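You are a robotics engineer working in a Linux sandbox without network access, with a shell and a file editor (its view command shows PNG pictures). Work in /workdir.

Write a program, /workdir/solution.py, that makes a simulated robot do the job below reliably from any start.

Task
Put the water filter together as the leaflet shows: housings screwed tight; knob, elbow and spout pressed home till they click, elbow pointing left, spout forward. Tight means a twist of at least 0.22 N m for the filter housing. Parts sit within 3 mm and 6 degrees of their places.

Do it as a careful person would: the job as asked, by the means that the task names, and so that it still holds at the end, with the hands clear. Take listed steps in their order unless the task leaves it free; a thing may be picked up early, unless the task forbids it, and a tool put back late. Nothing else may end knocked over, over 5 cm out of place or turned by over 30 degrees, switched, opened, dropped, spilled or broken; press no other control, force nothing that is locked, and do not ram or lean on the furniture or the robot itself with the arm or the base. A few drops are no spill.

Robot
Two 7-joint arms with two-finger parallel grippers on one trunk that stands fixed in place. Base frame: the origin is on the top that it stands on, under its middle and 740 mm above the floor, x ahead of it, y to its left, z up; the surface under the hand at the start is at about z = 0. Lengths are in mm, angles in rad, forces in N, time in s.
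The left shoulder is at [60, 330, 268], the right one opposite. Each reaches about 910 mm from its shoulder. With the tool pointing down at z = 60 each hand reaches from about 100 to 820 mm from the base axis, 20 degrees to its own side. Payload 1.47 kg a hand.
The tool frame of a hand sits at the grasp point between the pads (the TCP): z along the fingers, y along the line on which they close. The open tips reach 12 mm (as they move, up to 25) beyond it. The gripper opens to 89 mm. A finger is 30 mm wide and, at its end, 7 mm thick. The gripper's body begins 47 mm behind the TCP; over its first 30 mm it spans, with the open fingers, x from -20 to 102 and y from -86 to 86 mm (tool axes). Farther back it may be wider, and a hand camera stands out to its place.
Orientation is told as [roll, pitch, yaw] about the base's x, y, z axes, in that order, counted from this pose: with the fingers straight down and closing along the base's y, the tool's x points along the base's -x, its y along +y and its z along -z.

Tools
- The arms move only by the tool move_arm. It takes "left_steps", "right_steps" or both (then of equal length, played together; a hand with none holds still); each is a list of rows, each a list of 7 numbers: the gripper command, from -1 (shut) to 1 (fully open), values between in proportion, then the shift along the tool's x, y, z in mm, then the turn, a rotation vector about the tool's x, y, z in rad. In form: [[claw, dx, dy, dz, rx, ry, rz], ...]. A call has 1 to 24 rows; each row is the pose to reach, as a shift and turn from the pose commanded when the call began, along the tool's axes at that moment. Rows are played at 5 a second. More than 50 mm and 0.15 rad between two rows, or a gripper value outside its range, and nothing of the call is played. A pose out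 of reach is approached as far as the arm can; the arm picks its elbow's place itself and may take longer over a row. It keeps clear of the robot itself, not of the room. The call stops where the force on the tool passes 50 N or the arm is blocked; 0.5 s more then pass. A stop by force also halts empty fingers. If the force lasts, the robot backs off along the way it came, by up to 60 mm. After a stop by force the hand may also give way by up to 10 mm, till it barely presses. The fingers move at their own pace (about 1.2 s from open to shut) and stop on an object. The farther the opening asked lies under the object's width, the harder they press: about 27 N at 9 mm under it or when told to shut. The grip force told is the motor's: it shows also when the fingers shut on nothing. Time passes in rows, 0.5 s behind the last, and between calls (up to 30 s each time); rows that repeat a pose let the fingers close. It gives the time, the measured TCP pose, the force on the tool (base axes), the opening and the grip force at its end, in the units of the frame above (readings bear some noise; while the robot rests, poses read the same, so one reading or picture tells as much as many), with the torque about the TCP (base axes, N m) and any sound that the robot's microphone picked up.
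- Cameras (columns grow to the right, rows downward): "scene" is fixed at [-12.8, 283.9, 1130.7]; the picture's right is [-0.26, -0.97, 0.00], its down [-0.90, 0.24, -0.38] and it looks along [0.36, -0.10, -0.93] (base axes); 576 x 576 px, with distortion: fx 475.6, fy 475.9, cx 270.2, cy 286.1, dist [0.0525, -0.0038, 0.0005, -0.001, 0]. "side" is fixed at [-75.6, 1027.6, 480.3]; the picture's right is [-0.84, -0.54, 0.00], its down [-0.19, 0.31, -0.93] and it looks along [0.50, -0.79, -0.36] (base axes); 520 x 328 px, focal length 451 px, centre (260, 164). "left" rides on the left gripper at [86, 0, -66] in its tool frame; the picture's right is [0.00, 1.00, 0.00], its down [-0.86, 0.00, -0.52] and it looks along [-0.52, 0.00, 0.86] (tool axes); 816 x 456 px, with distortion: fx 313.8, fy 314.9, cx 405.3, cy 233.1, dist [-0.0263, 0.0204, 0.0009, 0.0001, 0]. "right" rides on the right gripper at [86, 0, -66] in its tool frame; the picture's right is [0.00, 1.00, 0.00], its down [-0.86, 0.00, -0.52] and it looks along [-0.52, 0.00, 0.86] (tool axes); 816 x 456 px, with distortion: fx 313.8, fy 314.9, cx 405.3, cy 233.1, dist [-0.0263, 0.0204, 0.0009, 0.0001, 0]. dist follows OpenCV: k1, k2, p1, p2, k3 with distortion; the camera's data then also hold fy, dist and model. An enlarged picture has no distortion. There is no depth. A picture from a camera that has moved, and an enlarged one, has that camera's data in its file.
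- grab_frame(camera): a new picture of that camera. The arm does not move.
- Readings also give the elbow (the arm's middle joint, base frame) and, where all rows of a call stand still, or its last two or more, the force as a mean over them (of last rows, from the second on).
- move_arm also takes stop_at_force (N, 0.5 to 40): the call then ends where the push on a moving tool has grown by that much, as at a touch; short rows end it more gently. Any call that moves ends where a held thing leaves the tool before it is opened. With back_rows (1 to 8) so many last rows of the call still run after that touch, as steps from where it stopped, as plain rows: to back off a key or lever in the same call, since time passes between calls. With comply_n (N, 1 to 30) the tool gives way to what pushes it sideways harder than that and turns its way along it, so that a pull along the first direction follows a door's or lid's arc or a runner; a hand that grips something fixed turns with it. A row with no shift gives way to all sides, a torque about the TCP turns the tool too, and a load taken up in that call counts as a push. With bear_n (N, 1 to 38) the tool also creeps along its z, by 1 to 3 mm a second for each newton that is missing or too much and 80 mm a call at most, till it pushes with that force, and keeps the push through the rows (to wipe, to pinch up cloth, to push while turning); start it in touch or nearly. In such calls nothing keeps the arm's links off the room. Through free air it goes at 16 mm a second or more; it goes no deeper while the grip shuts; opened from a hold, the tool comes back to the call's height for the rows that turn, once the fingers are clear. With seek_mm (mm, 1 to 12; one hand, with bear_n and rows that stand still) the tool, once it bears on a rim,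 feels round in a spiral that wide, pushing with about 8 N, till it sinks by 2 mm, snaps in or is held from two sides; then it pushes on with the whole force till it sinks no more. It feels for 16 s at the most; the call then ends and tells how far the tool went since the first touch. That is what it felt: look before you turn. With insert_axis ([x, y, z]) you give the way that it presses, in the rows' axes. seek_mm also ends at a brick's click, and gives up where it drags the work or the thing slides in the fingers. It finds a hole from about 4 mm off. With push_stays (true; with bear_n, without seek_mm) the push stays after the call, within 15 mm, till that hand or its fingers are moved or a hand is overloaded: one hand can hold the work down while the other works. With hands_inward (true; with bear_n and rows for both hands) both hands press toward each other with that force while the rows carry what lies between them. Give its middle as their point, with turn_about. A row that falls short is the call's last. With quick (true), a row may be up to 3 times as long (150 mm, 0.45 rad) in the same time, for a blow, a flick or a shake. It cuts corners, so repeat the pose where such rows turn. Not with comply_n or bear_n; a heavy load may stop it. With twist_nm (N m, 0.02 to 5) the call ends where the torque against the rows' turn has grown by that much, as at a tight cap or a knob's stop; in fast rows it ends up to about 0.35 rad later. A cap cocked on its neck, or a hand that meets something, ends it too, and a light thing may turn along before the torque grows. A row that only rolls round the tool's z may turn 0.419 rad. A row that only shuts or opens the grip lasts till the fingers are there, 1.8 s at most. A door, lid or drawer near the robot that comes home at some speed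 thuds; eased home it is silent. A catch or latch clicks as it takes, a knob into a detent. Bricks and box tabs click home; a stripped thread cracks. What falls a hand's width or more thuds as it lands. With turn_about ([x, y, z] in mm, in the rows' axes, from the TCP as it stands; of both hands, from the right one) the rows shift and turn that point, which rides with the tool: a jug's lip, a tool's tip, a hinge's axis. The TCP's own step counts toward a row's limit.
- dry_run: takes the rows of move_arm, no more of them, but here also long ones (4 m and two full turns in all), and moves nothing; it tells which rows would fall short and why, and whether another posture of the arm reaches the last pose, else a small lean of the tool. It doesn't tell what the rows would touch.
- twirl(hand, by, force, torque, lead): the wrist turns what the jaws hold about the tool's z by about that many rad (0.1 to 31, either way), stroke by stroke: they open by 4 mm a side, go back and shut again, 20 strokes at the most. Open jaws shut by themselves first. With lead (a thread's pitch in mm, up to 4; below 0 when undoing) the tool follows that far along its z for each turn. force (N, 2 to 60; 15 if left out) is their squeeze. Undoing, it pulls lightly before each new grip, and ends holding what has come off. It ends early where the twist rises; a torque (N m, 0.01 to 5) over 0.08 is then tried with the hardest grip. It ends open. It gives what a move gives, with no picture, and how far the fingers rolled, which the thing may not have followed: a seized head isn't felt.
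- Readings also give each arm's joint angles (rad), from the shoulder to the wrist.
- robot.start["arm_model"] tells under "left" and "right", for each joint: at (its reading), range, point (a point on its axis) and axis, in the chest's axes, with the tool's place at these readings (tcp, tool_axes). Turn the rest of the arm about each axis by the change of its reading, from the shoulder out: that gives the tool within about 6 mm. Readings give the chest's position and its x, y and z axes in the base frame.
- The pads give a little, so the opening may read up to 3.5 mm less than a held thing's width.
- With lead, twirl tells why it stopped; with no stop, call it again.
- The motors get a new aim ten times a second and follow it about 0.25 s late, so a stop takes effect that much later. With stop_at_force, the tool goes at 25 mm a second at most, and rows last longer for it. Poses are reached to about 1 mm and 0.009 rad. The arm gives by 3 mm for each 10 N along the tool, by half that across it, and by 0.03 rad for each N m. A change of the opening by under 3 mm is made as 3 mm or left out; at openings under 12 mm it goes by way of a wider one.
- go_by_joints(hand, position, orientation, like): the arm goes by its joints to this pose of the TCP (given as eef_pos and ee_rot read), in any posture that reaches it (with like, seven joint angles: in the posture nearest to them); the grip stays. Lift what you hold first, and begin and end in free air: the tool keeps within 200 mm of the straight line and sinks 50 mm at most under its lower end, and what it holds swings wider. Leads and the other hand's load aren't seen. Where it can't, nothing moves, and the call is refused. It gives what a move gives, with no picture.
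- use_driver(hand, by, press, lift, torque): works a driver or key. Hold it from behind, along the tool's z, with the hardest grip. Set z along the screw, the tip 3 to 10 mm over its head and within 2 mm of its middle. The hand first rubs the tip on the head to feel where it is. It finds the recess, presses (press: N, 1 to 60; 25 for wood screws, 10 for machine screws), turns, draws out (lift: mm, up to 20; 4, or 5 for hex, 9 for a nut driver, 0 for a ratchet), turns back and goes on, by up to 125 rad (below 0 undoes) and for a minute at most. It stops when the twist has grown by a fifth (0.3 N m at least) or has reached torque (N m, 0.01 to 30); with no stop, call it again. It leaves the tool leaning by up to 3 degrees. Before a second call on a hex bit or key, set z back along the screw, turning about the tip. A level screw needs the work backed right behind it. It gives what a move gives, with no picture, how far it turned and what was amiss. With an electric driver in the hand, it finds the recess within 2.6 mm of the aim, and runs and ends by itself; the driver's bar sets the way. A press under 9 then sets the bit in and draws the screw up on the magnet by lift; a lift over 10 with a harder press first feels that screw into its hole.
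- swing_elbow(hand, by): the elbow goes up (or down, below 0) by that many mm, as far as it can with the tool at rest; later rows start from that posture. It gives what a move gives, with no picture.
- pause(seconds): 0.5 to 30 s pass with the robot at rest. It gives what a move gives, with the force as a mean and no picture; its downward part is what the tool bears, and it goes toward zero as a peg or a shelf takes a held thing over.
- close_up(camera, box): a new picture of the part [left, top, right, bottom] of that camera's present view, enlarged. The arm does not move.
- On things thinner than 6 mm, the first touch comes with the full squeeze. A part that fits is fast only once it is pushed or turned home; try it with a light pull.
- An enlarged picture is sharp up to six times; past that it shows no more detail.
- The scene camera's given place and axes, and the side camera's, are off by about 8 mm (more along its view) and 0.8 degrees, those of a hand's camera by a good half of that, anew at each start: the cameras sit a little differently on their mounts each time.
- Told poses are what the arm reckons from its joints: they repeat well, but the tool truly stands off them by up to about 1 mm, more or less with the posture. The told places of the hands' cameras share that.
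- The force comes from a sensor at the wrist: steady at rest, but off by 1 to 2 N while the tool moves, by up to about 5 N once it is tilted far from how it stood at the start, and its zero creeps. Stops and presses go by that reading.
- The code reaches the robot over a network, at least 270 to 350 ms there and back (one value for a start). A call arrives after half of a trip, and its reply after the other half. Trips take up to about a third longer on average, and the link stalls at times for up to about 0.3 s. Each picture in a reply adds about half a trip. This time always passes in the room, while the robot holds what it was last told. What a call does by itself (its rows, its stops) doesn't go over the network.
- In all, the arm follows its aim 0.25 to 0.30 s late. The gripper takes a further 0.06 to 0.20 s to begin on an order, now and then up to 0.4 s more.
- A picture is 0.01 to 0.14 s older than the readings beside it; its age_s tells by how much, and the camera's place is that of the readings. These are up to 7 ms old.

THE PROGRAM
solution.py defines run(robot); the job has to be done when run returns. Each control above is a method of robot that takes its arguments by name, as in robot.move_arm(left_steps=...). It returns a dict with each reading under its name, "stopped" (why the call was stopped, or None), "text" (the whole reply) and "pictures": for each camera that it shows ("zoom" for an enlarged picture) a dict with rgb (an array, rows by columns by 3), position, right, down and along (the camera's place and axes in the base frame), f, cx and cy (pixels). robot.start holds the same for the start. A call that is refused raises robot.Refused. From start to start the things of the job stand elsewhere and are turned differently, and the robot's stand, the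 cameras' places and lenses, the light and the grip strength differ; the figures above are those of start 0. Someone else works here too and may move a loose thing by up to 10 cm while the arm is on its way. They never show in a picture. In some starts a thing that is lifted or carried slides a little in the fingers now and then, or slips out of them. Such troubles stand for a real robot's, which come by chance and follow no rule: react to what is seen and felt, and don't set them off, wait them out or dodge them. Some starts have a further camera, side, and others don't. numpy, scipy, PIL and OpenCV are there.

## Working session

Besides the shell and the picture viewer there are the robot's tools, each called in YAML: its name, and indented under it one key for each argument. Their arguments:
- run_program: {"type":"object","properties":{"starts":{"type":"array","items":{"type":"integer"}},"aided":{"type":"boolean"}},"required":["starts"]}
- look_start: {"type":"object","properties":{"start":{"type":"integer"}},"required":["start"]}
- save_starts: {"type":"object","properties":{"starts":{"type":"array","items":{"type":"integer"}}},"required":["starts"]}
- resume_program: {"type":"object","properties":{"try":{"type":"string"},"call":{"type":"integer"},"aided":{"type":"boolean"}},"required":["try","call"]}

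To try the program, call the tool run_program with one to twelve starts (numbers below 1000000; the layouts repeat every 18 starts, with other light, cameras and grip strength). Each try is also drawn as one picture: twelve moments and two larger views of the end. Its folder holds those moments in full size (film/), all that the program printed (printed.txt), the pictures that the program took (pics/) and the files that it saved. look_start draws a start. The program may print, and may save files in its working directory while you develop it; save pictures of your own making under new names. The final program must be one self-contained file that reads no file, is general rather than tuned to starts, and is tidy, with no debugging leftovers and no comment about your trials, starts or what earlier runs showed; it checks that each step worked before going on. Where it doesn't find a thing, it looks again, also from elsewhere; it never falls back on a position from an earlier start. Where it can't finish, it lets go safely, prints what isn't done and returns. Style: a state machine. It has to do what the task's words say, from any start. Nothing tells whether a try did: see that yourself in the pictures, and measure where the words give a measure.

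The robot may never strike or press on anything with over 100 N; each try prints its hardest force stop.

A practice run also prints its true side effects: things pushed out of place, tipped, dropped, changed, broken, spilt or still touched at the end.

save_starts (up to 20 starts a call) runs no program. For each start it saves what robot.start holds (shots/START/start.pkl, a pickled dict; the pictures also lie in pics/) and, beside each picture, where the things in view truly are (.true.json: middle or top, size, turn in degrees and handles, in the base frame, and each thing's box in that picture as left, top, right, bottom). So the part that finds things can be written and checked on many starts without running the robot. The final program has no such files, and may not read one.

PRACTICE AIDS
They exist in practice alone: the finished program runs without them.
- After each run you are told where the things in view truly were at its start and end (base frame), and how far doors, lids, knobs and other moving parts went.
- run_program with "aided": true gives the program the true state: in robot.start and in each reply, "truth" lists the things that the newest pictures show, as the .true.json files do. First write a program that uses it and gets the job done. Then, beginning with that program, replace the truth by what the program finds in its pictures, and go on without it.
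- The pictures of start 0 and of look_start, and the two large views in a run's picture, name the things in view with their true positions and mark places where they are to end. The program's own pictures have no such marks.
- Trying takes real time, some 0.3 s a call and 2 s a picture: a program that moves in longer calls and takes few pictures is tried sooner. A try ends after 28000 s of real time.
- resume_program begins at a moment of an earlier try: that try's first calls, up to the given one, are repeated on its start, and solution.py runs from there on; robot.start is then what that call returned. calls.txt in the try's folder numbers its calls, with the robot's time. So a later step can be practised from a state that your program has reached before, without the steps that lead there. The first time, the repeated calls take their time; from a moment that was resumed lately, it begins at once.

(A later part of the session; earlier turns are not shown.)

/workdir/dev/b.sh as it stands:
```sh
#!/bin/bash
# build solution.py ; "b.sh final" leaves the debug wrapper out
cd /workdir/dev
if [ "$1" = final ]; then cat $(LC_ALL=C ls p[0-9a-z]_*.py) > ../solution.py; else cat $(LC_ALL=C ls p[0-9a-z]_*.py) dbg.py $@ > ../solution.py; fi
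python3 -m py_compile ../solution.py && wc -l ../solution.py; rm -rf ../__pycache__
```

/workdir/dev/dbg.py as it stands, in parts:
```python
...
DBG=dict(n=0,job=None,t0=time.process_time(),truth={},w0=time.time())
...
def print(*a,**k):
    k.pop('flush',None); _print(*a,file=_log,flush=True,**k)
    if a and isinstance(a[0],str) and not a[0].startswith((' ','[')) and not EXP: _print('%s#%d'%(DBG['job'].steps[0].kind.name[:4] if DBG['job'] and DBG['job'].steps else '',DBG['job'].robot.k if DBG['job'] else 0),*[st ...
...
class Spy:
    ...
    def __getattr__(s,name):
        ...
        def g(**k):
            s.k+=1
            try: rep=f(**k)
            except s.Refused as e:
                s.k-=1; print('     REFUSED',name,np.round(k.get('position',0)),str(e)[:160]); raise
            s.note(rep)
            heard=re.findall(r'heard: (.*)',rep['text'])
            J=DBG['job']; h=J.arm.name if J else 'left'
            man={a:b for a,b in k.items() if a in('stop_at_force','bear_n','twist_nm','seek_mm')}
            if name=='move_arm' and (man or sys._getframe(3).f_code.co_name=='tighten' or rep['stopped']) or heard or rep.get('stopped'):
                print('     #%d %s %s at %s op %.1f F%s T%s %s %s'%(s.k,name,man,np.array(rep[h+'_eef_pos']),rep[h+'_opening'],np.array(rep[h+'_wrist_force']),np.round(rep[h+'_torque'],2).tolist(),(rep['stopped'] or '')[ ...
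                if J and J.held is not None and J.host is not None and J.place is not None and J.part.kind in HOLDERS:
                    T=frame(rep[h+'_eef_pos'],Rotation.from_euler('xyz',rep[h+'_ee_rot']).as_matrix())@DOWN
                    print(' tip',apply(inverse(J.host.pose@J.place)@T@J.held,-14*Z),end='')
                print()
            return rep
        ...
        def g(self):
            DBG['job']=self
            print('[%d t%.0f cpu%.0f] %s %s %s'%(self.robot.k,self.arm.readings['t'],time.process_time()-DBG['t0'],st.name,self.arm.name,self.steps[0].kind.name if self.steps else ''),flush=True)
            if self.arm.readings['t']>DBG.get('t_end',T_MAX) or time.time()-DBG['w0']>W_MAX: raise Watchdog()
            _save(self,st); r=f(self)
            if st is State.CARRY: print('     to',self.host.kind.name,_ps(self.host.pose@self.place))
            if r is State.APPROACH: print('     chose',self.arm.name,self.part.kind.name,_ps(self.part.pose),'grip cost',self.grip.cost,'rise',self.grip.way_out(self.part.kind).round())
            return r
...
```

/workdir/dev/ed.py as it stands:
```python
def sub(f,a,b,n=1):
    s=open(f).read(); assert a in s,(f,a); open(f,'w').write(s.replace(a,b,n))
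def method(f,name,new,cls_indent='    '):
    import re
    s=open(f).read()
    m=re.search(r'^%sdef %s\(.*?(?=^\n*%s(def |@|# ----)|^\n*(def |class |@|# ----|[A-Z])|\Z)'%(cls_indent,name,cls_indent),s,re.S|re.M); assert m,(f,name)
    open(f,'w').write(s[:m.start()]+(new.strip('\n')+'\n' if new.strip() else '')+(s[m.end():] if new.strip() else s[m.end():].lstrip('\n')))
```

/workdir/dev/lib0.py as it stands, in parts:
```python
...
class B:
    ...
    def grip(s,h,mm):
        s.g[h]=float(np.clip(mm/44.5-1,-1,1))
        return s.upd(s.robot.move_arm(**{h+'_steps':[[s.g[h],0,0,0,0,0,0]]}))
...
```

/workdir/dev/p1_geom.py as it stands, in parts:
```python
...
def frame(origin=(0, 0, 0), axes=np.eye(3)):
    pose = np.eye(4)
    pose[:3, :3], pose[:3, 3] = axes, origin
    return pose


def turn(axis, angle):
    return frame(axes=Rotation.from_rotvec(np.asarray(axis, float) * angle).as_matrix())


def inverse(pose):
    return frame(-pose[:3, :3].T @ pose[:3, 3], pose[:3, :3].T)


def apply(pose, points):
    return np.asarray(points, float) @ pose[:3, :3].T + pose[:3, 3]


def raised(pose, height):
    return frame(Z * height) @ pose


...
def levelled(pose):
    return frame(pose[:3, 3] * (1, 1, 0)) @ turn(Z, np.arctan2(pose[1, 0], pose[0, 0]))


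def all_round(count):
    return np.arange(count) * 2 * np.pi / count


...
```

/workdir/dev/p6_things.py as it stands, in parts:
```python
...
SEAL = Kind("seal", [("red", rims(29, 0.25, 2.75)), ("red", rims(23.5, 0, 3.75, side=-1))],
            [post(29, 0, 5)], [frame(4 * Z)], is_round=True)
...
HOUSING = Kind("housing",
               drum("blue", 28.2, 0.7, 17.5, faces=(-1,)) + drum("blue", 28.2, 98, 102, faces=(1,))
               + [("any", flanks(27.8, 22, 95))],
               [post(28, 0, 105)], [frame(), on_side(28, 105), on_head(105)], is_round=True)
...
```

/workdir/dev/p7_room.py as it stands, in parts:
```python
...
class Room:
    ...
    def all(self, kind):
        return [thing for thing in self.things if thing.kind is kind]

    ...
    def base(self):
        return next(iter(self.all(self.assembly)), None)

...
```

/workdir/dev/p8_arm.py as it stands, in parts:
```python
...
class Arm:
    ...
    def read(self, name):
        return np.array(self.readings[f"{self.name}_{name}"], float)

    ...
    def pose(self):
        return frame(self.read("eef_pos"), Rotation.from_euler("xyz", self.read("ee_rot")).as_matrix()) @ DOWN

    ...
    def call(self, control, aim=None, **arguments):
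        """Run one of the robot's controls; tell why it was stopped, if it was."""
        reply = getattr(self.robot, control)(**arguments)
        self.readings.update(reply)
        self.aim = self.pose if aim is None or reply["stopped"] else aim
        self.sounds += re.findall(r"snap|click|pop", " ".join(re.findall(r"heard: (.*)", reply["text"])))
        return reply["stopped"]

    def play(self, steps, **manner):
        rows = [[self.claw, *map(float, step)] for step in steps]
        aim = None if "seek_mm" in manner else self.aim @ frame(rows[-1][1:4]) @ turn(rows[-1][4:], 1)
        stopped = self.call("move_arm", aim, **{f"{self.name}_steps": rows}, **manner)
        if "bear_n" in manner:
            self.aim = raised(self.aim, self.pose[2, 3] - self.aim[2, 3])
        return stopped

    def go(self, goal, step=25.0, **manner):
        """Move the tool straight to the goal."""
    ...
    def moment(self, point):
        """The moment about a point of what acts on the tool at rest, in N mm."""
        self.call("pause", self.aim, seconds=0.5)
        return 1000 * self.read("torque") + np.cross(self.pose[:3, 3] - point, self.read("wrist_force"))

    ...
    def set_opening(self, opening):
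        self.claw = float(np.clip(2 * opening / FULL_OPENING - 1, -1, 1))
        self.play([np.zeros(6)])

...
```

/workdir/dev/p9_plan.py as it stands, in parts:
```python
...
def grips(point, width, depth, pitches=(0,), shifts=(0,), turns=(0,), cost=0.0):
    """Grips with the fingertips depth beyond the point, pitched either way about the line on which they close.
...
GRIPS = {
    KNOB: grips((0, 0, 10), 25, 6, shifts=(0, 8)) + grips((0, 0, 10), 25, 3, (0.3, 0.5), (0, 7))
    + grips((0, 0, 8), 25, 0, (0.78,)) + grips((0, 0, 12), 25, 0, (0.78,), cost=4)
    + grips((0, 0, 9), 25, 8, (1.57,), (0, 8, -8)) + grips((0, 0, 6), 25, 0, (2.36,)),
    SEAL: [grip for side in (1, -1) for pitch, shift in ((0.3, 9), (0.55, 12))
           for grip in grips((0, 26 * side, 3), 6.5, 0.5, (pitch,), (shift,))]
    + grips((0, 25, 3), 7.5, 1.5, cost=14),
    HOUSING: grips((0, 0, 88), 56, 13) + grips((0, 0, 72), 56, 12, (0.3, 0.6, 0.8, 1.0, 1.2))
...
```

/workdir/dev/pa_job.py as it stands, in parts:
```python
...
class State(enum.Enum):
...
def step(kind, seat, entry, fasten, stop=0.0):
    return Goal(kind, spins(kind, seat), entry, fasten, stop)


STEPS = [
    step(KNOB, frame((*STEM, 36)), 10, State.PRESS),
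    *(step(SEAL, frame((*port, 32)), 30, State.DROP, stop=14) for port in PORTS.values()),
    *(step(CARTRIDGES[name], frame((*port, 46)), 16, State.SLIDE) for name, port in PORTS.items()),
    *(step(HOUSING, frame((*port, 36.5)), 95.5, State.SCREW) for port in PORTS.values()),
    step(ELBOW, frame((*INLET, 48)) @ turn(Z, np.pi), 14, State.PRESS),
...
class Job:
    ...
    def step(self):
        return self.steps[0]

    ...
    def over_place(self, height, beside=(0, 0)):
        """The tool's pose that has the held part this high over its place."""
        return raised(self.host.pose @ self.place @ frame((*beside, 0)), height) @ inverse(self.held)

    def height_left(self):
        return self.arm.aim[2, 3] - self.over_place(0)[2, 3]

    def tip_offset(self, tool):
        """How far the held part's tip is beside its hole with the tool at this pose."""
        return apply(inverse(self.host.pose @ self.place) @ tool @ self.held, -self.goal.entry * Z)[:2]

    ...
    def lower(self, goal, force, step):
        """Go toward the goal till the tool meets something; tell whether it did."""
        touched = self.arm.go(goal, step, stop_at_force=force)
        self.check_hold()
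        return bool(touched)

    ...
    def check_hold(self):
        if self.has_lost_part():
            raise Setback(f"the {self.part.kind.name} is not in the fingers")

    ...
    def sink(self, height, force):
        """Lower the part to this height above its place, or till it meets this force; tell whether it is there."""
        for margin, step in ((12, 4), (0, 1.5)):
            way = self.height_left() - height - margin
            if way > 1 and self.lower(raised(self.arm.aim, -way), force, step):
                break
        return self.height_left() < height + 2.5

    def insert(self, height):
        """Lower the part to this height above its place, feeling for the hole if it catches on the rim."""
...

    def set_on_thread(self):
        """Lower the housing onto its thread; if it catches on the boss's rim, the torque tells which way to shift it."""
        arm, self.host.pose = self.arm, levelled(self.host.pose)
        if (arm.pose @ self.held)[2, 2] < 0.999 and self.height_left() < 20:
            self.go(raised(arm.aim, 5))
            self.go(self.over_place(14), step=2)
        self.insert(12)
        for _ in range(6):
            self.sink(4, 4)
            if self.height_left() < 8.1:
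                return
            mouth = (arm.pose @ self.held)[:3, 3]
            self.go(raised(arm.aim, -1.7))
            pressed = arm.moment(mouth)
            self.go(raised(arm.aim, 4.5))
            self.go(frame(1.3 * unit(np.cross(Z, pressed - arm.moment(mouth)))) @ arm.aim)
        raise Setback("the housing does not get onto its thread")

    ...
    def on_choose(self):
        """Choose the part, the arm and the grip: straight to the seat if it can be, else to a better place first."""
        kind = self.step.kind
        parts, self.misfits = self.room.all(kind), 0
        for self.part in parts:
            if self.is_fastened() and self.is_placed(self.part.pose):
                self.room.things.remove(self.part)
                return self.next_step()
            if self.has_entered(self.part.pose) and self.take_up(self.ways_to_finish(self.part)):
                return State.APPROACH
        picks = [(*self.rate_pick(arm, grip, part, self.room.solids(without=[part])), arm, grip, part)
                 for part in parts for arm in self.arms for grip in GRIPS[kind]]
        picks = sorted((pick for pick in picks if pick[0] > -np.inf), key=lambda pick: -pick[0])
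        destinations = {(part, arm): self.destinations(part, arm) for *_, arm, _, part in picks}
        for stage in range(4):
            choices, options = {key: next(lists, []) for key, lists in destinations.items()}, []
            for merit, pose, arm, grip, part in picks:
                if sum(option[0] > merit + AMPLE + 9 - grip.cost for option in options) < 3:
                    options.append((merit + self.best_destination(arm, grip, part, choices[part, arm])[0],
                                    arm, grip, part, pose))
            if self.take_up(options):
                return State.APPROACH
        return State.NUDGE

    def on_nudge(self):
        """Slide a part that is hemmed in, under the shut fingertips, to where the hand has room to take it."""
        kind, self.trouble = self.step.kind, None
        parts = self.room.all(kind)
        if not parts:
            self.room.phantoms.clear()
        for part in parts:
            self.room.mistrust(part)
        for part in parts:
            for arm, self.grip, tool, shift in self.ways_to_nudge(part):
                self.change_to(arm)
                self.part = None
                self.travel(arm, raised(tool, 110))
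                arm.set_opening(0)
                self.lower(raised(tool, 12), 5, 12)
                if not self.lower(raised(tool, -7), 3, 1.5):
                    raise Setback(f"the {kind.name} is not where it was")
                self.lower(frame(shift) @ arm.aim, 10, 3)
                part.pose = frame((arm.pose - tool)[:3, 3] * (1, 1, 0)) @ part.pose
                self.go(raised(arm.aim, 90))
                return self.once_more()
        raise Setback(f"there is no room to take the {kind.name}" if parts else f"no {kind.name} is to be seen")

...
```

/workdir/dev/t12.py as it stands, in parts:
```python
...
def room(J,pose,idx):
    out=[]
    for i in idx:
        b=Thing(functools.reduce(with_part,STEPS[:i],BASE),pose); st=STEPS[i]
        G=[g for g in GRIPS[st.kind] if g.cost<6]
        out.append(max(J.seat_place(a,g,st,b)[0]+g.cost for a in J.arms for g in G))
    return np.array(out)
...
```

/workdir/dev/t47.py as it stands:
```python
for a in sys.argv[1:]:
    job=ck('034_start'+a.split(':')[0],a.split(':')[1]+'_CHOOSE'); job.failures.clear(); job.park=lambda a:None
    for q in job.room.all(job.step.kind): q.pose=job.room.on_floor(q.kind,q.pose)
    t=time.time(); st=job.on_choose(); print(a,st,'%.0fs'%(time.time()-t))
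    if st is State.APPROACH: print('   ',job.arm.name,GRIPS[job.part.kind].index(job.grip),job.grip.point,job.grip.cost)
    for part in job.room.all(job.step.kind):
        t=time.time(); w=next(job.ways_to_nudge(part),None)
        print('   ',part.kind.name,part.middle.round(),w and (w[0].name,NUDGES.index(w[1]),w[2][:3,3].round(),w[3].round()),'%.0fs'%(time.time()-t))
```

```bash
cd /workdir/dev; cat > x7.py <<'E'

DBG['t_end']=750
_mr=Job.on_make_room
def _mr2(self):
    if 'mode' not in DBG:
        x,y=self.room.base.pose[:2,3]
        DBG['mode']=m='offset' if abs(x-486)<8 else 'cock' if abs(x-338)<8 else 'nudge'
        print('MODE',m); self.shift=0*X
        if m!='nudge':
            self.steps=[STEPS[6],STEPS[9]]+([STEPS[5],STEPS[8]] if m=='offset' else [])
            if m=='cock' or True:
                DBG['hid']=[t for t in self.room.all(HOUSING) if abs(t.pose[2,2])>.9]
                for t in DBG['hid']: t.kind=replace(HOUSING,name='other')
        else: self.steps=[STEPS[0],STEPS[1],STEPS[2]]
    return _mr(self)
Job.on_make_room=_mr2
_ns=Job.next_step
def _ns2(self):
    if self.step.kind is HOUSING:
        for t in DBG['hid']: t.kind=HOUSING
    return _ns(self)
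Job.next_step=_ns2
_st=Job.set_on_thread
def _st2(self):
    if self.height_left()>50:
        DBG['k']=DBG.get('k',0)+1
        a=self.arm
        for off in ([(2,0),(0,-2.5),(-2,1.5)] if DBG['mode']=='offset' else [(-1.8,-1.8)]):
            true=self.held.copy()
            self.go(self.over_place(max(16,self.height_left()),beside=off)); self.held=inverse(a.aim)@frame(-(self.host.pose@self.place)[:3,:3]@(*off,0))@a.aim@self.held
            if DBG['mode']=='cock':
                self.insert(9); self.lower(raised(a.aim,-8),4,1.2); print('   left at',self.height_left()); return
            _st(self); print('   OFF',off,'ends at',self.tip_offset(a.pose),self.height_left(),apply(inverse(self.host.pose@self.place)@a.pose@true,(0,0,0)))
            self.go(raised(a.aim,10)); self.held=true
        self.go(self.over_place(16))
    return _st(self)
Job.set_on_thread=_st2
_mo=Arm.moment
def _mo2(self,p):
    r=_mo(self,p); print('     moment',r,self.read('wrist_force')); return r
Arm.moment=_mo2
_ch=Job.on_choose
def _ch2(self):
    if DBG['mode']=='nudge':
        k=DBG['c']=DBG.get('c',0)+1
        if k==1: return State.NUDGE
        if self.step is STEPS[1]: GRIPS[SEAL]=DBG.setdefault('g',GRIPS[SEAL])[-1:]
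        if self.step is STEPS[2]:
            GRIPS[SEAL]=DBG['g']; j=DBG['j']=DBG.get('j',0)+1
            if j==1:
                for t in self.room.all(SEAL)[1:]: t.kind=replace(SEAL,name='other')
                r=_ch(self); self.misfits=2; return r
            if j==2: return State.NUDGE
            GRIPS[SEAL]=DBG['g'][-1:]
    return _ch(self)
Job.on_choose=_ch2
def _save(*a): pass
E
./b.sh x7.py
```

```text
2483 ../solution.py
```

run_program:
  starts: [365,370,364]

```text
start 365: the program ran to its end; ended at 809 s after 480 calls; force stops 0; side effects: wf housing2 is still touched; picture: runs/035_start365/film.png
truly, at the start (base frame, mm): water filter base middle [486.0, -234.0, 31.0], turned -24.0 degrees; rubber seal middle [262.0, 97.0, 15.0], turned -3.0 degrees; sediment cartridge middle [457.0, -23.0, 47.0], turned -3.0 degrees; rubber seal middle [362.0, 92.0, 15.0], turned -3.0 degrees; carbon cartridge middle [300.0, -7.0, 47.0], turned -92.0 degrees; rubber seal middle [462.0, 87.0, 15.0], turned -3.0 degrees; mineral cartridge middle [357.0, -18.0, 47.0], turned -3.0 degrees; filter housing middle [95.0, -482.0, 28.0], turned -112.0 degrees; filter housing middle [340.0, -525.0, 57.0], turned 0.0 degrees; filter housing middle [440.0, -525.0, 57.0], turned 0.0 degrees; filter spout middle [440.0, -651.0, 88.0], turned 0.0 degrees; inlet elbow middle [340.0, -628.0, 28.0], turned 90.0 degrees; flow knob middle [242.0, -539.0, 13.0], turned -141.0 degrees; cartridge tray middle [359.0, 37.0, 6.0], turned -93.0 degrees; checked napkin middle [130.0, -919.0, 17.0], its own corners [[77.0, -916.0, 25.0], [139.0, -1007.0, 3.0], [106.0, -961.0, 32.0], [70.0, -808.0, 3.0]], 19% lying open; water filter leaflet middle [640.0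, 145.0, 133.0], turned -90.0 degrees
truly, at the end (base frame, mm): water filter base middle [477.0, -235.0, 31.0], turned -25.0 degrees; rubber seal middle [262.0, 97.0, 15.0], turned -3.0 degrees; sediment cartridge middle [457.0, -23.0, 47.0], turned -3.0 degrees; rubber seal middle [362.0, 92.0, 15.0], turned -3.0 degrees; carbon cartridge middle [485.0, -222.0, 90.0], turned 50.0 degrees; rubber seal middle [462.0, 87.0, 15.0], turned -3.0 degrees; mineral cartridge middle [561.0, -258.0, 89.0], turned 161.0 degrees; filter housing middle [560.0, -258.0, 90.0], turned -95.0 degrees; filter housing middle [340.0, -525.0, 57.0], turned 0.0 degrees; filter housing middle [488.0, -220.0, 100.0], turned -40.0 degrees; filter spout middle [440.0, -651.0, 88.0], turned 0.0 degrees; inlet elbow middle [340.0, -629.0, 28.0], turned 90.0 degrees; flow knob middle [242.0, -539.0, 13.0], turned -141.0 degrees; cartridge tray middle [359.0, 37.0, 6.0], turned -93.0 degrees; water filter leaflet middle [640.0, 145.0, 133.0], turned -90.0 degrees; housing tray middle [340.0, -580.0, 10.0], turned -90.0 degrees
knob#72 MODE offset
hous#197 screw: the housing does not get onto its thread
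hous#480 screw: the housing does not get onto its thread
hous#480 WATCHDOG

start 370: the program ran to its end; ended at 523 s after 274 calls; force stops 0; side effects: none; picture: runs/035_start370/film.png
truly, at the start (base frame, mm): water filter base middle [338.0, -270.0, 31.0], turned 38.0 degrees; rubber seal middle [163.0, 107.0, 15.0], turned -5.0 degrees; sediment cartridge middle [352.0, -20.0, 47.0], turned -5.0 degrees; rubber seal middle [262.0, 98.0, 15.0], turned -5.0 degrees; carbon cartridge middle [174.0, 24.0, 47.0], turned 14.0 degrees; rubber seal middle [362.0, 89.0, 15.0], turned -5.0 degrees; mineral cartridge middle [252.0, -11.0, 47.0], turned -5.0 degrees; filter housing middle [165.0, -510.0, 32.0], turned -107.0 degrees; filter housing middle [254.0, -527.0, 57.0], turned -4.0 degrees; filter housing middle [354.0, -533.0, 57.0], turned -4.0 degrees; filter spout middle [345.0, -659.0, 88.0], turned -4.0 degrees; inlet elbow middle [247.0, -630.0, 28.0], turned 86.0 degrees; flow knob middle [50.0, -615.0, 9.0], turned 60.0 degrees; water filter leaflet middle [543.0, 159.0, 133.0], turned -90.0 degrees; cartridge tray middle [257.0, 44.0, 6.0], turned -95.0 degrees; checked napkin middle [30.0, -919.0, 17.0], its own corners [[-23.0, -916.0, 25.0], [39.0, -1007.0, 3.0], [6.0, -961.0, 32.0], [-30.0, -808.0, 3.0]], 19% lying open
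truly, at the end (base frame, mm): water filter base middle [339.0, -270.0, 31.0], turned 38.0 degrees; rubber seal middle [163.0, 107.0, 15.0], turned -5.0 degrees; sediment cartridge middle [352.0, -20.0, 47.0], turned -5.0 degrees; rubber seal middle [262.0, 98.0, 15.0], turned -5.0 degrees; carbon cartridge middle [174.0, 24.0, 47.0], turned 14.0 degrees; rubber seal middle [362.0, 89.0, 15.0], turned -5.0 degrees; mineral cartridge middle [397.0, -206.0, 89.0], turned 139.0 degrees; filter housing middle [397.0, -206.0, 90.0], turned 140.0 degrees; filter housing middle [254.0, -527.0, 57.0], turned -4.0 degrees; filter housing middle [354.0, -533.0, 57.0], turned -4.0 degrees; filter spout middle [345.0, -659.0, 88.0], turned -4.0 degrees; inlet elbow middle [247.0, -630.0, 28.0], turned 86.0 degrees; flow knob middle [50.0, -615.0, 9.0], turned 60.0 degrees; housing tray middle [250.0, -582.0, 10.0], turned -94.0 degrees; checked napkin middle [30.0, -919.0, 17.0], its own corners [[-23.0, -916.0, 25.0], [39.0, -1007.0, 3.0], [6.0, -961.0, 32.0], [-30.0, -808.0, 3.0]], 19% lying open
knob#72 MODE cock

start 364: the program ran to its end; ended at 751 s after 418 calls; force stops 0; side effects: none; picture: runs/035_start364/film.png
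truly, at the start (base frame, mm): water filter base middle [431.0, -62.0, 31.0], turned -127.0 degrees; rubber seal middle [239.0, 312.0, 15.0], turned 10.0 degrees; sediment cartridge middle [455.0, 241.0, 47.0], turned 10.0 degrees; rubber seal middle [337.0, 331.0, 15.0], turned 10.0 degrees; carbon cartridge middle [269.0, 229.0, 47.0], turned -8.0 degrees; rubber seal middle [435.0, 349.0, 15.0], turned 10.0 degrees; mineral cartridge middle [357.0, 223.0, 47.0], turned 10.0 degrees; filter housing middle [232.0, -373.0, 32.0], turned -133.0 degrees; filter housing middle [340.0, -325.0, 57.0], turned 0.0 degrees; filter housing middle [440.0, -325.0, 57.0], turned 0.0 degrees; filter spout middle [440.0, -451.0, 88.0], turned 0.0 degrees; inlet elbow middle [340.0, -428.0, 28.0], turned 90.0 degrees; flow knob middle [213.0, -432.0, 13.0], turned -166.0 degrees; cartridge tray middle [347.0, 277.0, 6.0], turned -80.0 degrees; water filter leaflet middle [640.0, 345.0, 133.0], turned -90.0 degrees; housing tray middle [340.0, -380.0, 10.0], turned -90.0 degrees
truly, at the end (base frame, mm): water filter base middle [431.0, -62.0, 31.0], turned -127.0 degrees; rubber seal middle [239.0, 312.0, 15.0], turned 10.0 degrees; sediment cartridge middle [455.0, 241.0, 47.0], turned 10.0 degrees; rubber seal middle [335.0, 322.0, 15.0], turned 12.0 degrees; carbon cartridge middle [269.0, 229.0, 47.0], turned -8.0 degrees; rubber seal middle [436.0, 343.0, 15.0], turned 12.0 degrees; mineral cartridge middle [357.0, 223.0, 47.0], turned 10.0 degrees; filter housing middle [232.0, -373.0, 32.0], turned -133.0 degrees; filter housing middle [340.0, -325.0, 57.0], turned 0.0 degrees; filter housing middle [440.0, -325.0, 57.0], turned 0.0 degrees; filter spout middle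 [440.0, -451.0, 88.0], turned 0.0 degrees; inlet elbow middle [340.0, -429.0, 28.0], turned 90.0 degrees; flow knob middle [368.0, -67.0, 45.0], turned 81.0 degrees; cartridge tray middle [347.0, 277.0, 6.0], turned -80.0 degrees; water filter leaflet middle [640.0, 345.0, 133.0], turned -90.0 degrees; checked napkin middle [130.0, -719.0, 17.0], its own corners [[77.0, -716.0, 25.0], [139.0, -807.0, 3.0], [106.0, -761.0, 32.0], [70.0, -608.0, 3.0]], 19% lying open
knob#74 MODE nudge
seal#150 grip: the fingers hold more than the seal
seal#173 grip: the fingers hold more than the seal
seal#200 grip: the fingers hold more than the seal
seal#232 grip: the fingers hold more than the seal
seal#259 grip: the fingers hold more than the seal
seal#286 grip: the fingers hold more than the seal
seal#313 grip: the fingers hold more than the seal
seal#340 grip: the seal is not in the fingers
seal#367 grip: the fingers hold more than the seal
seal#394 grip: the seal is not in the fingers
seal#418 WATCHDOG
```

```bash
cd /workdir/dev; awk '/SCREW/{p=1} /RECOVER/{if(p)exit} p' ../runs/035_start365/log.txt | sed 's/move_arm//; s/stopped in row.*/STOP/; s/  */ /g' | cut -c1-130 | head -42; echo; awk '/SCREW/{p=1} p' ../runs/035_start370/log.txt | grep -v twist_nm | sed 's/move_arm//; s/stopped in row.*/STOP/; s/  */ /g' | cut -c1-130 | head -14;  echo; awk '/NUDGE/{p=1} /RECOVER/{if(p)exit} p' ../runs/035_start364/log.txt | sed 's/move_arm//; s/stopped in row.*/STOP/; s/  */ /g' | cut -c1-130 | (head -7; tail -7)
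```

```text
[144 t251 cpu49] SCREW right housing
 #146 {'stop_at_force': 5} at [ 571.5 -262.6 140.2] op 55.2 F[-0.4 0. -0.6] T[-0.06, -0.06, -0.04] 
 #147 {'stop_at_force': 5} at [ 571.7 -262.5 128.2] op 55.2 F[-0.3 0. -0.6] T[-0.05, -0.05, -0.04] 
 #148 {'stop_at_force': 4} at [ 571.8 -262.3 122.6] op 55.2 F[ 2.6 1.9 -2. ] T[-0.08, 0.0, -0.03] STOP
 OFF (2, 0) ends at [-1.2 0.6] 6.6619859833351995 [1.1 0.7 6.7]
 #151 {'stop_at_force': 5} at [ 568.4 -262.8 128.5] op 55.2 F[-0.4 0. -0.5] T[-0.07, -0.06, -0.03] 
 #152 {'stop_at_force': 4} at [ 568.3 -262.4 125.5] op 55.2 F[-0.4 0.1 0.7] T[-0.08, -0.05, -0.02] STOP
 moment [-139.5 -133.2 -12.5] [-0.3 1.5 2.8]
 moment [ -84.6 -121.2 -53.7] [-0.5 0.1 -0.5]
 #158 {'stop_at_force': 4} at [ 569.3 -264.7 123.3] op 54.7 F[ 2.6 -0.8 -0.4] T[-0.06, 0.0, -0.02] STOP
 OFF (0, -2.5) ends at [ 2.9 -0.4] 7.361985983335273 [ 2.7 -2.7 7.4]
 #161 {'stop_at_force': 5} at [ 570.3 -260. 128.3] op 54.7 F[-2. -2.2 0.1] T[-0.2, 0.04, -0.02] 
 #162 {'stop_at_force': 4} at [ 570.6 -259.9 126.3] op 54.7 F[-2.2 -2.2 0.6] T[-0.19, 0.13, -0.01] STOP
 moment [-64.9 -29.1 -11.8] [-1.3 -2.4 1.8]
 moment [ 19.6 -96.3 -49.9] [-1.1 -2.5 -1.5]
 #168 {'stop_at_force': 4} at [ 570.2 -259.8 126.4] op 54.7 F[-0.4 -0.2 0.6] T[-0.07, -0.03, -0.03] STOP
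 moment [-95.8 20.1 -42.4] [-0.7 0. 4.6]
 moment [-16.3 -85.4 -24.2] [-0.7 -1.1 -1.1]
 #174 {'stop_at_force': 4} at [ 568.7 -260. 126.3] op 54.7 F[-0.4 0. 0.9] T[-0.08, -0.04, -0.03] STOP
 moment [-98.3 -60.9 -52.9] [-0.9 0.1 2.9]
 moment [-48.9 -91.3 -31.6] [-0.4 -0.1 -0.8]
 #180 {'stop_at_force': 4} at [ 567.7 -260.7 126. ] op 54.7 F[-0.6 0.1 0.8] T[-0.09, -0.04, -0.03] STOP
 moment [-114.6 -38.5 -36.2] [0. 1.3 2.9]
 moment [ -29.3 -101.3 -61.9] [-0.4 -0.1 -0.6]
 #186 {'stop_at_force': 4} at [ 567.5 -261.9 126. ] op 54.7 F[-0.3 0.4 0.8] T[-0.11, -0.05, -0.01] STOP
 moment [-162.6 -80.3 -15.6] [0.1 1.4 2.9]
 moment [ -94.6 -119.9 -41.4] [-0.5 0.2 -0.5]
 #192 {'stop_at_force': 4} at [ 567.8 -265.5 124.4] op 54.5 F[ 1.2 -1.7 -2.1] T[-0.11, -0.11, -0.04] STOP
 moment [ 29.1 -163.5 -72.9] [ 1. -2.3 1.1]
 moment [ 9.1 -91.9 -50.6] [-0.4 -0.1 -0.8]
screw: the housing does not get onto its thread

[168 t304 cpu53] SCREW right housing
 #170 {'stop_at_force': 5} at [ 395. -202.2 210.7] op 54.8 F[-0.7 -0.3 -1.1] T[0.04, -0.05, 0.07] STOP
 fit 22 fit_held m0.57 n43 moved [ 2. -0.3 -0. ] [0. 1.4 0. ] -> [ 399.1 -207.6 203.8] [ 1.2 -1. 128.4]
 #173 {'bear_n': 9, 'seek_mm': 4} at [ 395.2 -202.2 131.5] op 54.8 F[-0.7 -0.2 -0.9] T[0.04, -0.07, 0.08] 
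 #174 {'stop_at_force': 7} at [ 395.4 -202. 125.2] op 54.8 F[-1. -1. 1.7] T[0.07, -0.02, 0.1] 
 #175 {'stop_at_force': 4} at [ 395.2 -202. 125.2] op 54.8 F[-0.8 -0.6 1. ] T[0.08, -0.04, 0.09] STOP
 left at 9.415203193218915
[177 t329 cpu53] CHOOSE right housing
 chose right housing [ 397.3 -207.6 46.1] [ -1.5 0.2 -81.8] grip cost 0.0 rise 42.0
[177 t329 cpu53] APPROACH right housing
 fit 23 find_again m0.52 n79 moved [ 2.5 -1.9 -0.9] [ 0.6 -0.8 -0. ] -> [ 401.2 -209.4 97.7] [ -0.6 0.7 -81.8]
 fit 24 find_again m0.51 n78 moved [ 0.2 -0.1 0.1] [ 0. -0.1 -0. ] -> [ 401.4 -209.5 97.8] [ -0.5 0.7 -81.8]
[185 t342 cpu53] GRIP right housing
 #187 {'stop_at_force': 6} at [ 401.8 -210.2 141.6] op 70.0 F[-0.2 -0.4 -0.3] T[0.06, -0.03, 0.01] 

[83 t158 cpu45] NUDGE right knob
 #86 {'stop_at_force': 5} at [ 218. -436.7 57.7] op 0.0 F[-0.2 1.6 -0.5] T[-0.17, 0.01, 0.08] 
 #87 {'stop_at_force': 3} at [ 218.7 -437.3 45.4] op 0.0 F[0.1 1.4 0.2] T[-0.17, 0.0, 0.08] STOP
 #88 {'stop_at_force': 10} at [ 227.9 -460. 44.9] op 0.0 F[ 0.1 1.6 -0.4] T[-0.19, 0.04, 0.1] 
[89 t177 cpu46] INSPECT right knob
 closely 4 knob True [ 222.5 -454.6 4.3] [ 0.2 0. -0. ] -> [ 213.2 -432.1 5. ] [-0.2 0.1 0. ] 
[99 t202 cpu49] CHOOSE right knob
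```

```bash
cd /workdir/dev; tac ../runs/035_start365/log.txt | awk '{print} /SCREW/{exit}' | tac | sed 's/move_arm//; s/stopped in row.*/STOP/; s/  */ /g' | cut -c1-130 | head -48; awk '/RECOVER/{p=1} p' ../runs/035_start365/log.txt | grep -v 'twist_nm\|moment\|found' | sed 's/move_arm//; s/stopped in row.*/STOP/; s/  */ /g' | cut -c1-130 | head -24; grep -m3 -B3 'more than' ../runs/035_start364/log.txt | cut -c1-130
```

```text
[421 t729 cpu103] SCREW right housing
 #423 {'stop_at_force': 5} at [ 486.7 -224.1 157.3] op 55.7 F[-0.4 0.2 -0.8] T[-0.03, -0.08, 0.01] 
 #424 {'stop_at_force': 5} at [ 486.8 -224.1 145.7] op 55.7 F[-0.2 0.1 -0.4] T[-0.01, -0.05, 0.0] 
 #425 {'stop_at_force': 4} at [ 487.5 -223.9 139.8] op 55.7 F[ 0.1 -0.3 0.9] T[0.09, 0.0, 0.01] STOP
 OFF (2, 0) ends at [-1.1 -0.7] 6.770690391311803 [ 0.9 -0.4 6.8]
 #428 {'stop_at_force': 5} at [ 487.7 -221.4 145.3] op 55.7 F[-0.3 -0.1 -0.5] T[0.03, -0.06, -0.01] 
 #429 {'stop_at_force': 4} at [ 488.7 -221. 142.7] op 55.7 F[-0.1 0.1 0.4] T[0.0, -0.04, 0.0] STOP
 moment [ 13.8 -39.2 19.7] [ 0.4 -0.8 2.8]
 moment [ -40.7 -120.2 10.6] [-0.4 0.2 -0.4]
 #435 {'stop_at_force': 4} at [ 486.9 -220.5 142.9] op 55.7 F[-0.7 0.3 0.8] T[-0.04, -0.15, 0.01] STOP
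 moment [-131.7 -177.7 1.8] [-0.8 0.5 3. ]
 moment [ 28.6 -120.1 10.8] [-0.4 -0.1 -0.7]
 #441 {'stop_at_force': 4} at [ 485.2 -223.5 139.9] op 55.7 F[-2.5 -3.4 0. ] T[0.27, -0.18, 0.02] STOP
 OFF (0, -2.5) ends at [ 2.7 -0.1] 6.8706903913119675 [ 3. -1.6 6.9]
 #444 {'stop_at_force': 5} at [ 492.3 -223.3 145.5] op 55.7 F[-1.2 0.2 -0.2] T[0.01, -0.05, 0.01] 
 #445 {'stop_at_force': 4} at [ 492.5 -223.4 143. ] op 55.7 F[-0.7 -0.2 0.4] T[0.03, -0.1, -0.01] STOP
 moment [ 66.9 -96. -1.4] [-0.6 -0.3 2.7]
 moment [ -19.2 -126.6 -0.5] [-0.6 0. -1.1]
 #451 {'stop_at_force': 4} at [ 491.8 -222. 142.5] op 55.7 F[-0.5 -0.2 0.6] T[-0.01, -0.06, 0.01] STOP
 moment [ 46.8 -77.3 8.7] [-0.5 -0.3 2.9]
 moment [ -49.5 -128.5 10. ] [-0.6 0.2 -0.4]
 #457 {'stop_at_force': 4} at [ 491.3 -220.9 141.6] op 55.7 F[-0.6 0. -0.6] T[-0.01, -0.08, 0.01] STOP
 moment [ -29.2 -113.5 20.9] [-0.5 0.5 2.3]
 moment [-29.7 -88.3 0.1] [-0.4 0.1 -0.6]
 #463 {'stop_at_force': 4} at [ 492.3 -221.2 141.4] op 55.7 F[-0.6 0.3 0.5] T[-0.02, -0.11, 0.0] STOP
 moment [ -22.6 -223. -1.3] [-1.3 0. 2.7]
 moment [ -89.2 -217.4 10.1] [-0.9 0.3 -0.6]
 #469 {'stop_at_force': 4} at [ 492.3 -220.3 141.5] op 55.7 F[-1. -0.3 0.4] T[-0.04, -0.1, 0.02] STOP
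 moment [ -15.2 -214.2 16.2] [-1.3 -1.1 3. ]
 moment [ -30.2 -147.8 0.5] [-0.6 0.1 -0.7]
 #475 {'stop_at_force': 4} at [ 493.6 -219.2 141.7] op 55.7 F[-0.4 0.2 0.7] T[0.04, -0.08, 0.02] STOP
 moment [ 5.5 -119.2 8.4] [ 0.8 -0.9 2.9]
 moment [ -39.2 -178.2 9.1] [-0.8 0.1 -0.5]
screw: the housing does not get onto its thread
[480 t809 cpu104] RECOVER right housing
WATCHDOG
 rss 350
[197 t322 cpu49] RECOVER right housing
[200 t327 cpu49] SURVEY right housing
 survey 2 12 views
 survey 3 22 views
[274 t453 cpu94] MAKE_ROOM right housing
[274 t453 cpu94] INSPECT right housing
[274 t453 cpu94] CHOOSE right housing
 chose right housing [ 566.4 -258.8 41.4] [ 0.1 0.5 -115.1] grip cost 0.0 rise 42.0
[274 t453 cpu94] APPROACH right housing
 fit 19 find_again m0.44 n68 moved [-1.1 -0.7 0. ] [0. 0. 0.] -> [ 565.1 -259.9 93.9] [ 0.1 0.5 -115.1]
 fit 20 find_again m0.46 n71 moved [0.5 0. 1.1] [-0.2 0.2 0. ] -> [ 565.6 -259.9 95. ] [ -0. 0.2 -115.1]
[282 t490 cpu94] GRIP right housing
 #284 {'stop_at_force': 6} at [ 565.3 -259.8 138.6] op 69.9 F[-0.1 -0.3 0. ] T[0.05, -0.03, 0.0] 
[285 t497 cpu94] SCREW right housing
 #286 {'stop_at_force': 4} at [ 565.7 -260. 138.6] op 55.9 F[-1.5 -0.4 3.9] T[0.03, -0.02, 0.0] 
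 #328 {} at [ 565.9 -259.6 130.9] op 55.2 F[-0.2 -0.2 0.5] T[-0.02, -0.07, 0.16] 
 #329 {} at [ 566. -259.6 130.9] op 55.2 F[-0.1 -0.1 0.4] T[-0.02, -0.06, 0.14] 
 #330 {} at [ 566. -259.6 130.9] op 55.2 F[ 0. -0.4 0.4] T[0.02, -0.02, 0.19] 
 #331 {} at [ 566. -259.6 130.9] op 55.2 F[-0.4 -0.2 0.4] T[-0.01, -0.07, 0.21] 
 #332 {} at [ 566. -259.7 130.9] op 55.2 F[-0.4 -0.2 0.4] T[-0.02, -0.08, 0.22] 
 #333 {} at [ 566. -259.7 130.9] op 55.2 F[-0.4 0. 0.7] T[-0.04, -0.08, 0.23] 
 #334 {} at [ 566. -259.7 130.9] op 55.2 F[-0.2 -0.4 0.5] T[0.01, -0.05, 0.24] 
 #335 {} at [ 566. -259.7 130.9] op 55.2 F[-0.4 0. 0.4] T[-0.03, -0.09, 0.27] 
 #336 {} at [ 566. -259.7 130.8] op 55.2 F[-0.4 -0.2 0.7] T[-0.03, -0.08, 0.3] 
     fit 15 find_again m0.71 n63 moved [-0.2  0.2  0.6] [-0.2 -0.1  0. ] -> [434.8 349.1  15.2] [  0.3  -0.3 150. ]
[147 t280 cpu53] GRIP left seal
     #149 move_arm {'stop_at_force': 6} at [422.5 327.1  38.6] op 21.1 F[-0.1  0.2  0.1] T[-0.03, -0.02, 0.01]  
grip: the fingers hold more than the seal
--
     fit 17 find_again m0.73 n65 moved [-0.2  0.6  0.2] [-0.1 -0.3  0. ] -> [433.3 348.   15.3] [  0.2  -0.2 165. ]
[170 t316 cpu55] GRIP left seal
     #172 move_arm {'stop_at_force': 6} at [427.4 323.5  39.3] op 20.8 F[-0.1  0.1  0.2] T[-0.02, -0.03, 0.01]  
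grip: the fingers hold more than the seal
--
     fit 19 find_again m0.74 n67 moved [-0.2 -0.1  0.9] [ 0.2  0.3 -0. ] -> [336.2 330.8  16. ] [ -0.2  -0.8 165. ]
[197 t362 cpu58] GRIP right seal
     #199 move_arm {'stop_at_force': 6} at [330.  306.2  39.4] op 21.8 F[-0.4 -0.2  0.1] T[0.03, -0.07, -0.01]  
grip: the fingers hold more than the seal
```

```bash
cd /workdir/dev; sed -n '148,152p;339,341p' ../runs/035_start364/calls.txt | cut -c1-300; grep -B2 -A1 "not in the fingers" ../runs/035_start364/log.txt | cut -c1-150; ls ../runs/035_start364/ ../runs/035_start364/ck | head -70 | tr '\n' ' '
```

```text
148 281.3 s move_arm
149 282.7 s move_arm
150 284.4 s move_arm
151 285.8 s move_arm
152 287.0 s move_arm
339 611.7 s move_arm
340 613.4 s move_arm
341 614.8 s move_arm
[337 t609 cpu70] GRIP right seal
     #339 move_arm {'stop_at_force': 6} at [341.  303.   38.9] op 21.1 F[-0.2 -0.5 -0.1] T[0.07, -0.02, 0.0]  
grip: the seal is not in the fingers
[340 t613 cpu70] RECOVER right seal
--
[391 t704 cpu75] GRIP right seal
     #393 move_arm {'stop_at_force': 6} at [334.7 299.5  39.5] op 22.1 F[-0.3 -0.6  0.1] T[0.09, -0.03, 0.0]  
grip: the seal is not in the fingers
[394 t708 cpu75] RECOVER right seal
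../runs/035_start364/: calls.txt ck f003.jpg f004.jpg f005.jpg f006.jpg f007.jpg f008.jpg f009.jpg f010.jpg f011.jpg f012.jpg f013.jpg f014.jpg f015.jpg f016.jpg f017.jpg f018.jpg f019.jpg f020.jpg f021.jpg f022.jpg f023.jpg f024.jpg f025.jpg f026.jpg f027.jpg f028.jpg f029.jpg f030.jpg f031.jpg f032.jpg f033.jpg f034.jpg f035.jpg film film.png log.txt pics printed.txt solution.py survey1.pkl survey10.pkl survey11.pkl survey2.pkl survey3.pkl survey4.pkl survey5.pkl survey6.pkl survey7.pkl survey8.pkl survey9.pkl  ../runs/035_start364/ck: f003.pk f004.pk f005.pk f006.pk f007.pk f008.pk f009.pk f010.pk f011.pk f012.pk f013.pk f014.pk f015.pk f016.pk f017.pk 
```

```bash
cd /workdir/dev; cat > e_tmp.py <<'E'
from ed import *
method('p8_arm.py','moment','')
method('pa_job.py','set_on_thread','''
    def set_on_thread(self):
        """Lower the housing onto its thread; if it catches on the boss's rim, try a little aside."""
        arm, self.host.pose = self.arm, levelled(self.host.pose)
        if (arm.pose @ self.held)[2, 2] < 0.999 and self.height_left() < 20:
            self.go(raised(arm.aim, 5))
            self.go(self.over_place(14), step=2)
        self.insert(12)
        above = raised(arm.aim, 12 - self.height_left())
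        for aside in [*(1.7 * turn(Z, angle)[:3, 0] for angle in all_round(6)[[0, 2, 4, 1, 3, 5]]), 0 * X]:
            self.sink(4, 3)
            if self.height_left() < 8.1:
                return
            self.go(raised(arm.aim, 2.5))
            self.go(frame(aside) @ above)
        self.sink(4, 4)
''')
sub('p9_plan.py','grips((0, 25, 3), 7.5, 1.5, cost=14)','grips((0, 23.6, 3), 10, 2, cost=14)')
sub('pa_job.py','''                self.lower(frame(shift) @ arm.aim, 10, 3)
''','''                self.go(raised(arm.aim, -1.8))
                self.lower(frame(shift) @ arm.aim, 10, 3)
''')
sub('pa_job.py','''        destinations = {(part, arm): self.destinations(part, arm) for *_, arm, _, part in picks}
''','''        if all(self.failures[arm, grip] > 1 for *_, arm, grip, _ in picks) and any(map(any, map(self.ways_to_nudge, parts))):
            self.failures.clear()
            return State.NUDGE
        destinations = {(part, arm): self.destinations(part, arm) for *_, arm, _, part in picks}
''')
sub('dbg.py',"if name=='move_arm' and (man or","if name=='move_arm' and (man or sys._getframe(4).f_code.co_name=='on_grip' and sys._getframe(3).f_code.co_name=='set_opening' or")
E
python3 e_tmp.py; grep -n "def ease" -B3 p8_arm.py; ./b.sh; ./k.sh t47.py 371:221 371:402;  for s in 360 361 362 363 364 366 367 373 374; do echo $s $(grep -c '^\[' ../runs/034_start$s/log.txt) $(grep '^\[' ../runs/034_start$s/log.txt | awk '/ (TAP|TAMP|SET_DOWN|RECOVER|NUDGE|DRAG) /{printf "%s:%s ",$4,$6}') taps $(grep -c "stop_at_force': 3} .*tip" ../runs/034_start$s/log.txt) $(tail -2 ../runs/034_start$s/log.txt | tr '\n' ' ' | cut -c1-60); done
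```

```text
207-                raise Setback(stopped)
208-        return True
209-
210:    def ease(self, free):
2423 ../solution.py
371:221 State.APPROACH 1s
    right 8 [ 0.  23.6  3. ] 14.0
    seal [309. -27.   6.] ('right', 1, array([309., -25.,  34.]), array([ 0., 70.,  0.])) 1s
371:402 State.APPROACH 1s
    right 8 [ 0.  23.6  3. ] 14.0
    seal [309. -26.   8.] ('right', 1, array([309., -24.,  35.]), array([ 0., 70.,  0.])) 1s
360 123 TAMP:elbow TAP:spout taps 2 [718 t1280 cpu102] PARK right rss 270
361 136 TAP:elbow TAMP:elbow TAP:spout taps 6 [750 t1344 cpu106] PARK right rss 272
362 123 TAMP:elbow TAP:spout taps 2 [704 t1314 cpu101] PARK right rss 272
363 139 DRAG:knob RECOVER:housing TAMP:elbow TAP:spout taps 2 [788 t1472 cpu137] PARK right rss 271
364 135 SET_DOWN:housing TAMP:elbow TAP:spout taps 2 [755 t1336 cpu110] PARK right rss 274
366 139 DRAG:knob RECOVER:knob RECOVER:knob RECOVER:knob TAMP:elbow TAP:spout taps 3 [810 t1441 cpu172] PARK right rss 272
367 135 RECOVER:seal TAMP:elbow TAP:spout taps 2 [755 t1410 cpu111] PARK left rss 272
373 132 DRAG:knob RECOVER:housing TAMP:elbow TAP:spout taps 2 [738 t1288 cpu110] PARK right rss 272
374 137 DRAG:knob TAMP:elbow TAP:spout taps 3 [778 t1490 cpu143] PARK right rss 293
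```

```bash
cd /workdir/dev; cat > x8.py <<'E'

DBG['t_end']=2700; W_MAX=78*60
Job.MOST_SETBACKS=5
_tv=Job.travel
def _tv2(self,arm,goal):
    if sys._getframe(1).f_code.co_name=='carry' and self.goal is self.step and self.step not in DBG.setdefault('dropped',[]):
        rng=DBG.setdefault('rng',np.random.default_rng(int(abs(self.room.base.pose[0,3])*1000)))
        DBG['dropped'].append(self.step)
        if rng.random()<(0.45 if self.step.kind is HOUSING else 0.7):
            f=rng.uniform(.05,1); p=(arm.aim if f<.5 else goal).copy(); p[:3,3]=(1-f)*arm.aim[:3,3]+f*goal[:3,3]
            for up in (0,30,70):
                try: _tv(self,arm,raised(p,up))
                except NoWay: continue
                print('     DROPPING',self.part.kind.name,'at',(arm.pose@self.held)[:3,3],'f %.2f'%f)
                arm.set_opening(min(89,self.grip.width+25)); self.go_on=None; arm.call('pause',seconds=1); arm.set_opening(0); self.check_hold(); break
    return _tv(self,arm,goal)
Job.travel=_tv2
_gu=Job.on_give_up
def _gu2(self):
    print('SKIP',self.step.kind.name)
    if self.held is not None or len(self.steps)==1: return _gu(self)
    for t in self.room.all(self.step.kind):
        if [g.kind for g in self.steps].count(t.kind)==1: t.kind=replace(t.kind,name='other')
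    self.steps.pop(0); self.setbacks, self.trouble, self.is_tight = 0, None, False; self.sounds.clear(); self.failures.clear()
    return State.INSPECT
Job.on_give_up=_gu2
_ch=Job.on_choose
def _ch2(self):
    DBG['c']=DBG.get('c',0)+1
    if DBG['c']==1 and abs(self.room.base.pose[0,3]-431)<6: return State.NUDGE
    return _ch(self)
Job.on_choose=_ch2
E
./b.sh x8.py; cp p*.py dbg.py bak3/
```

```text
2455 ../solution.py
```

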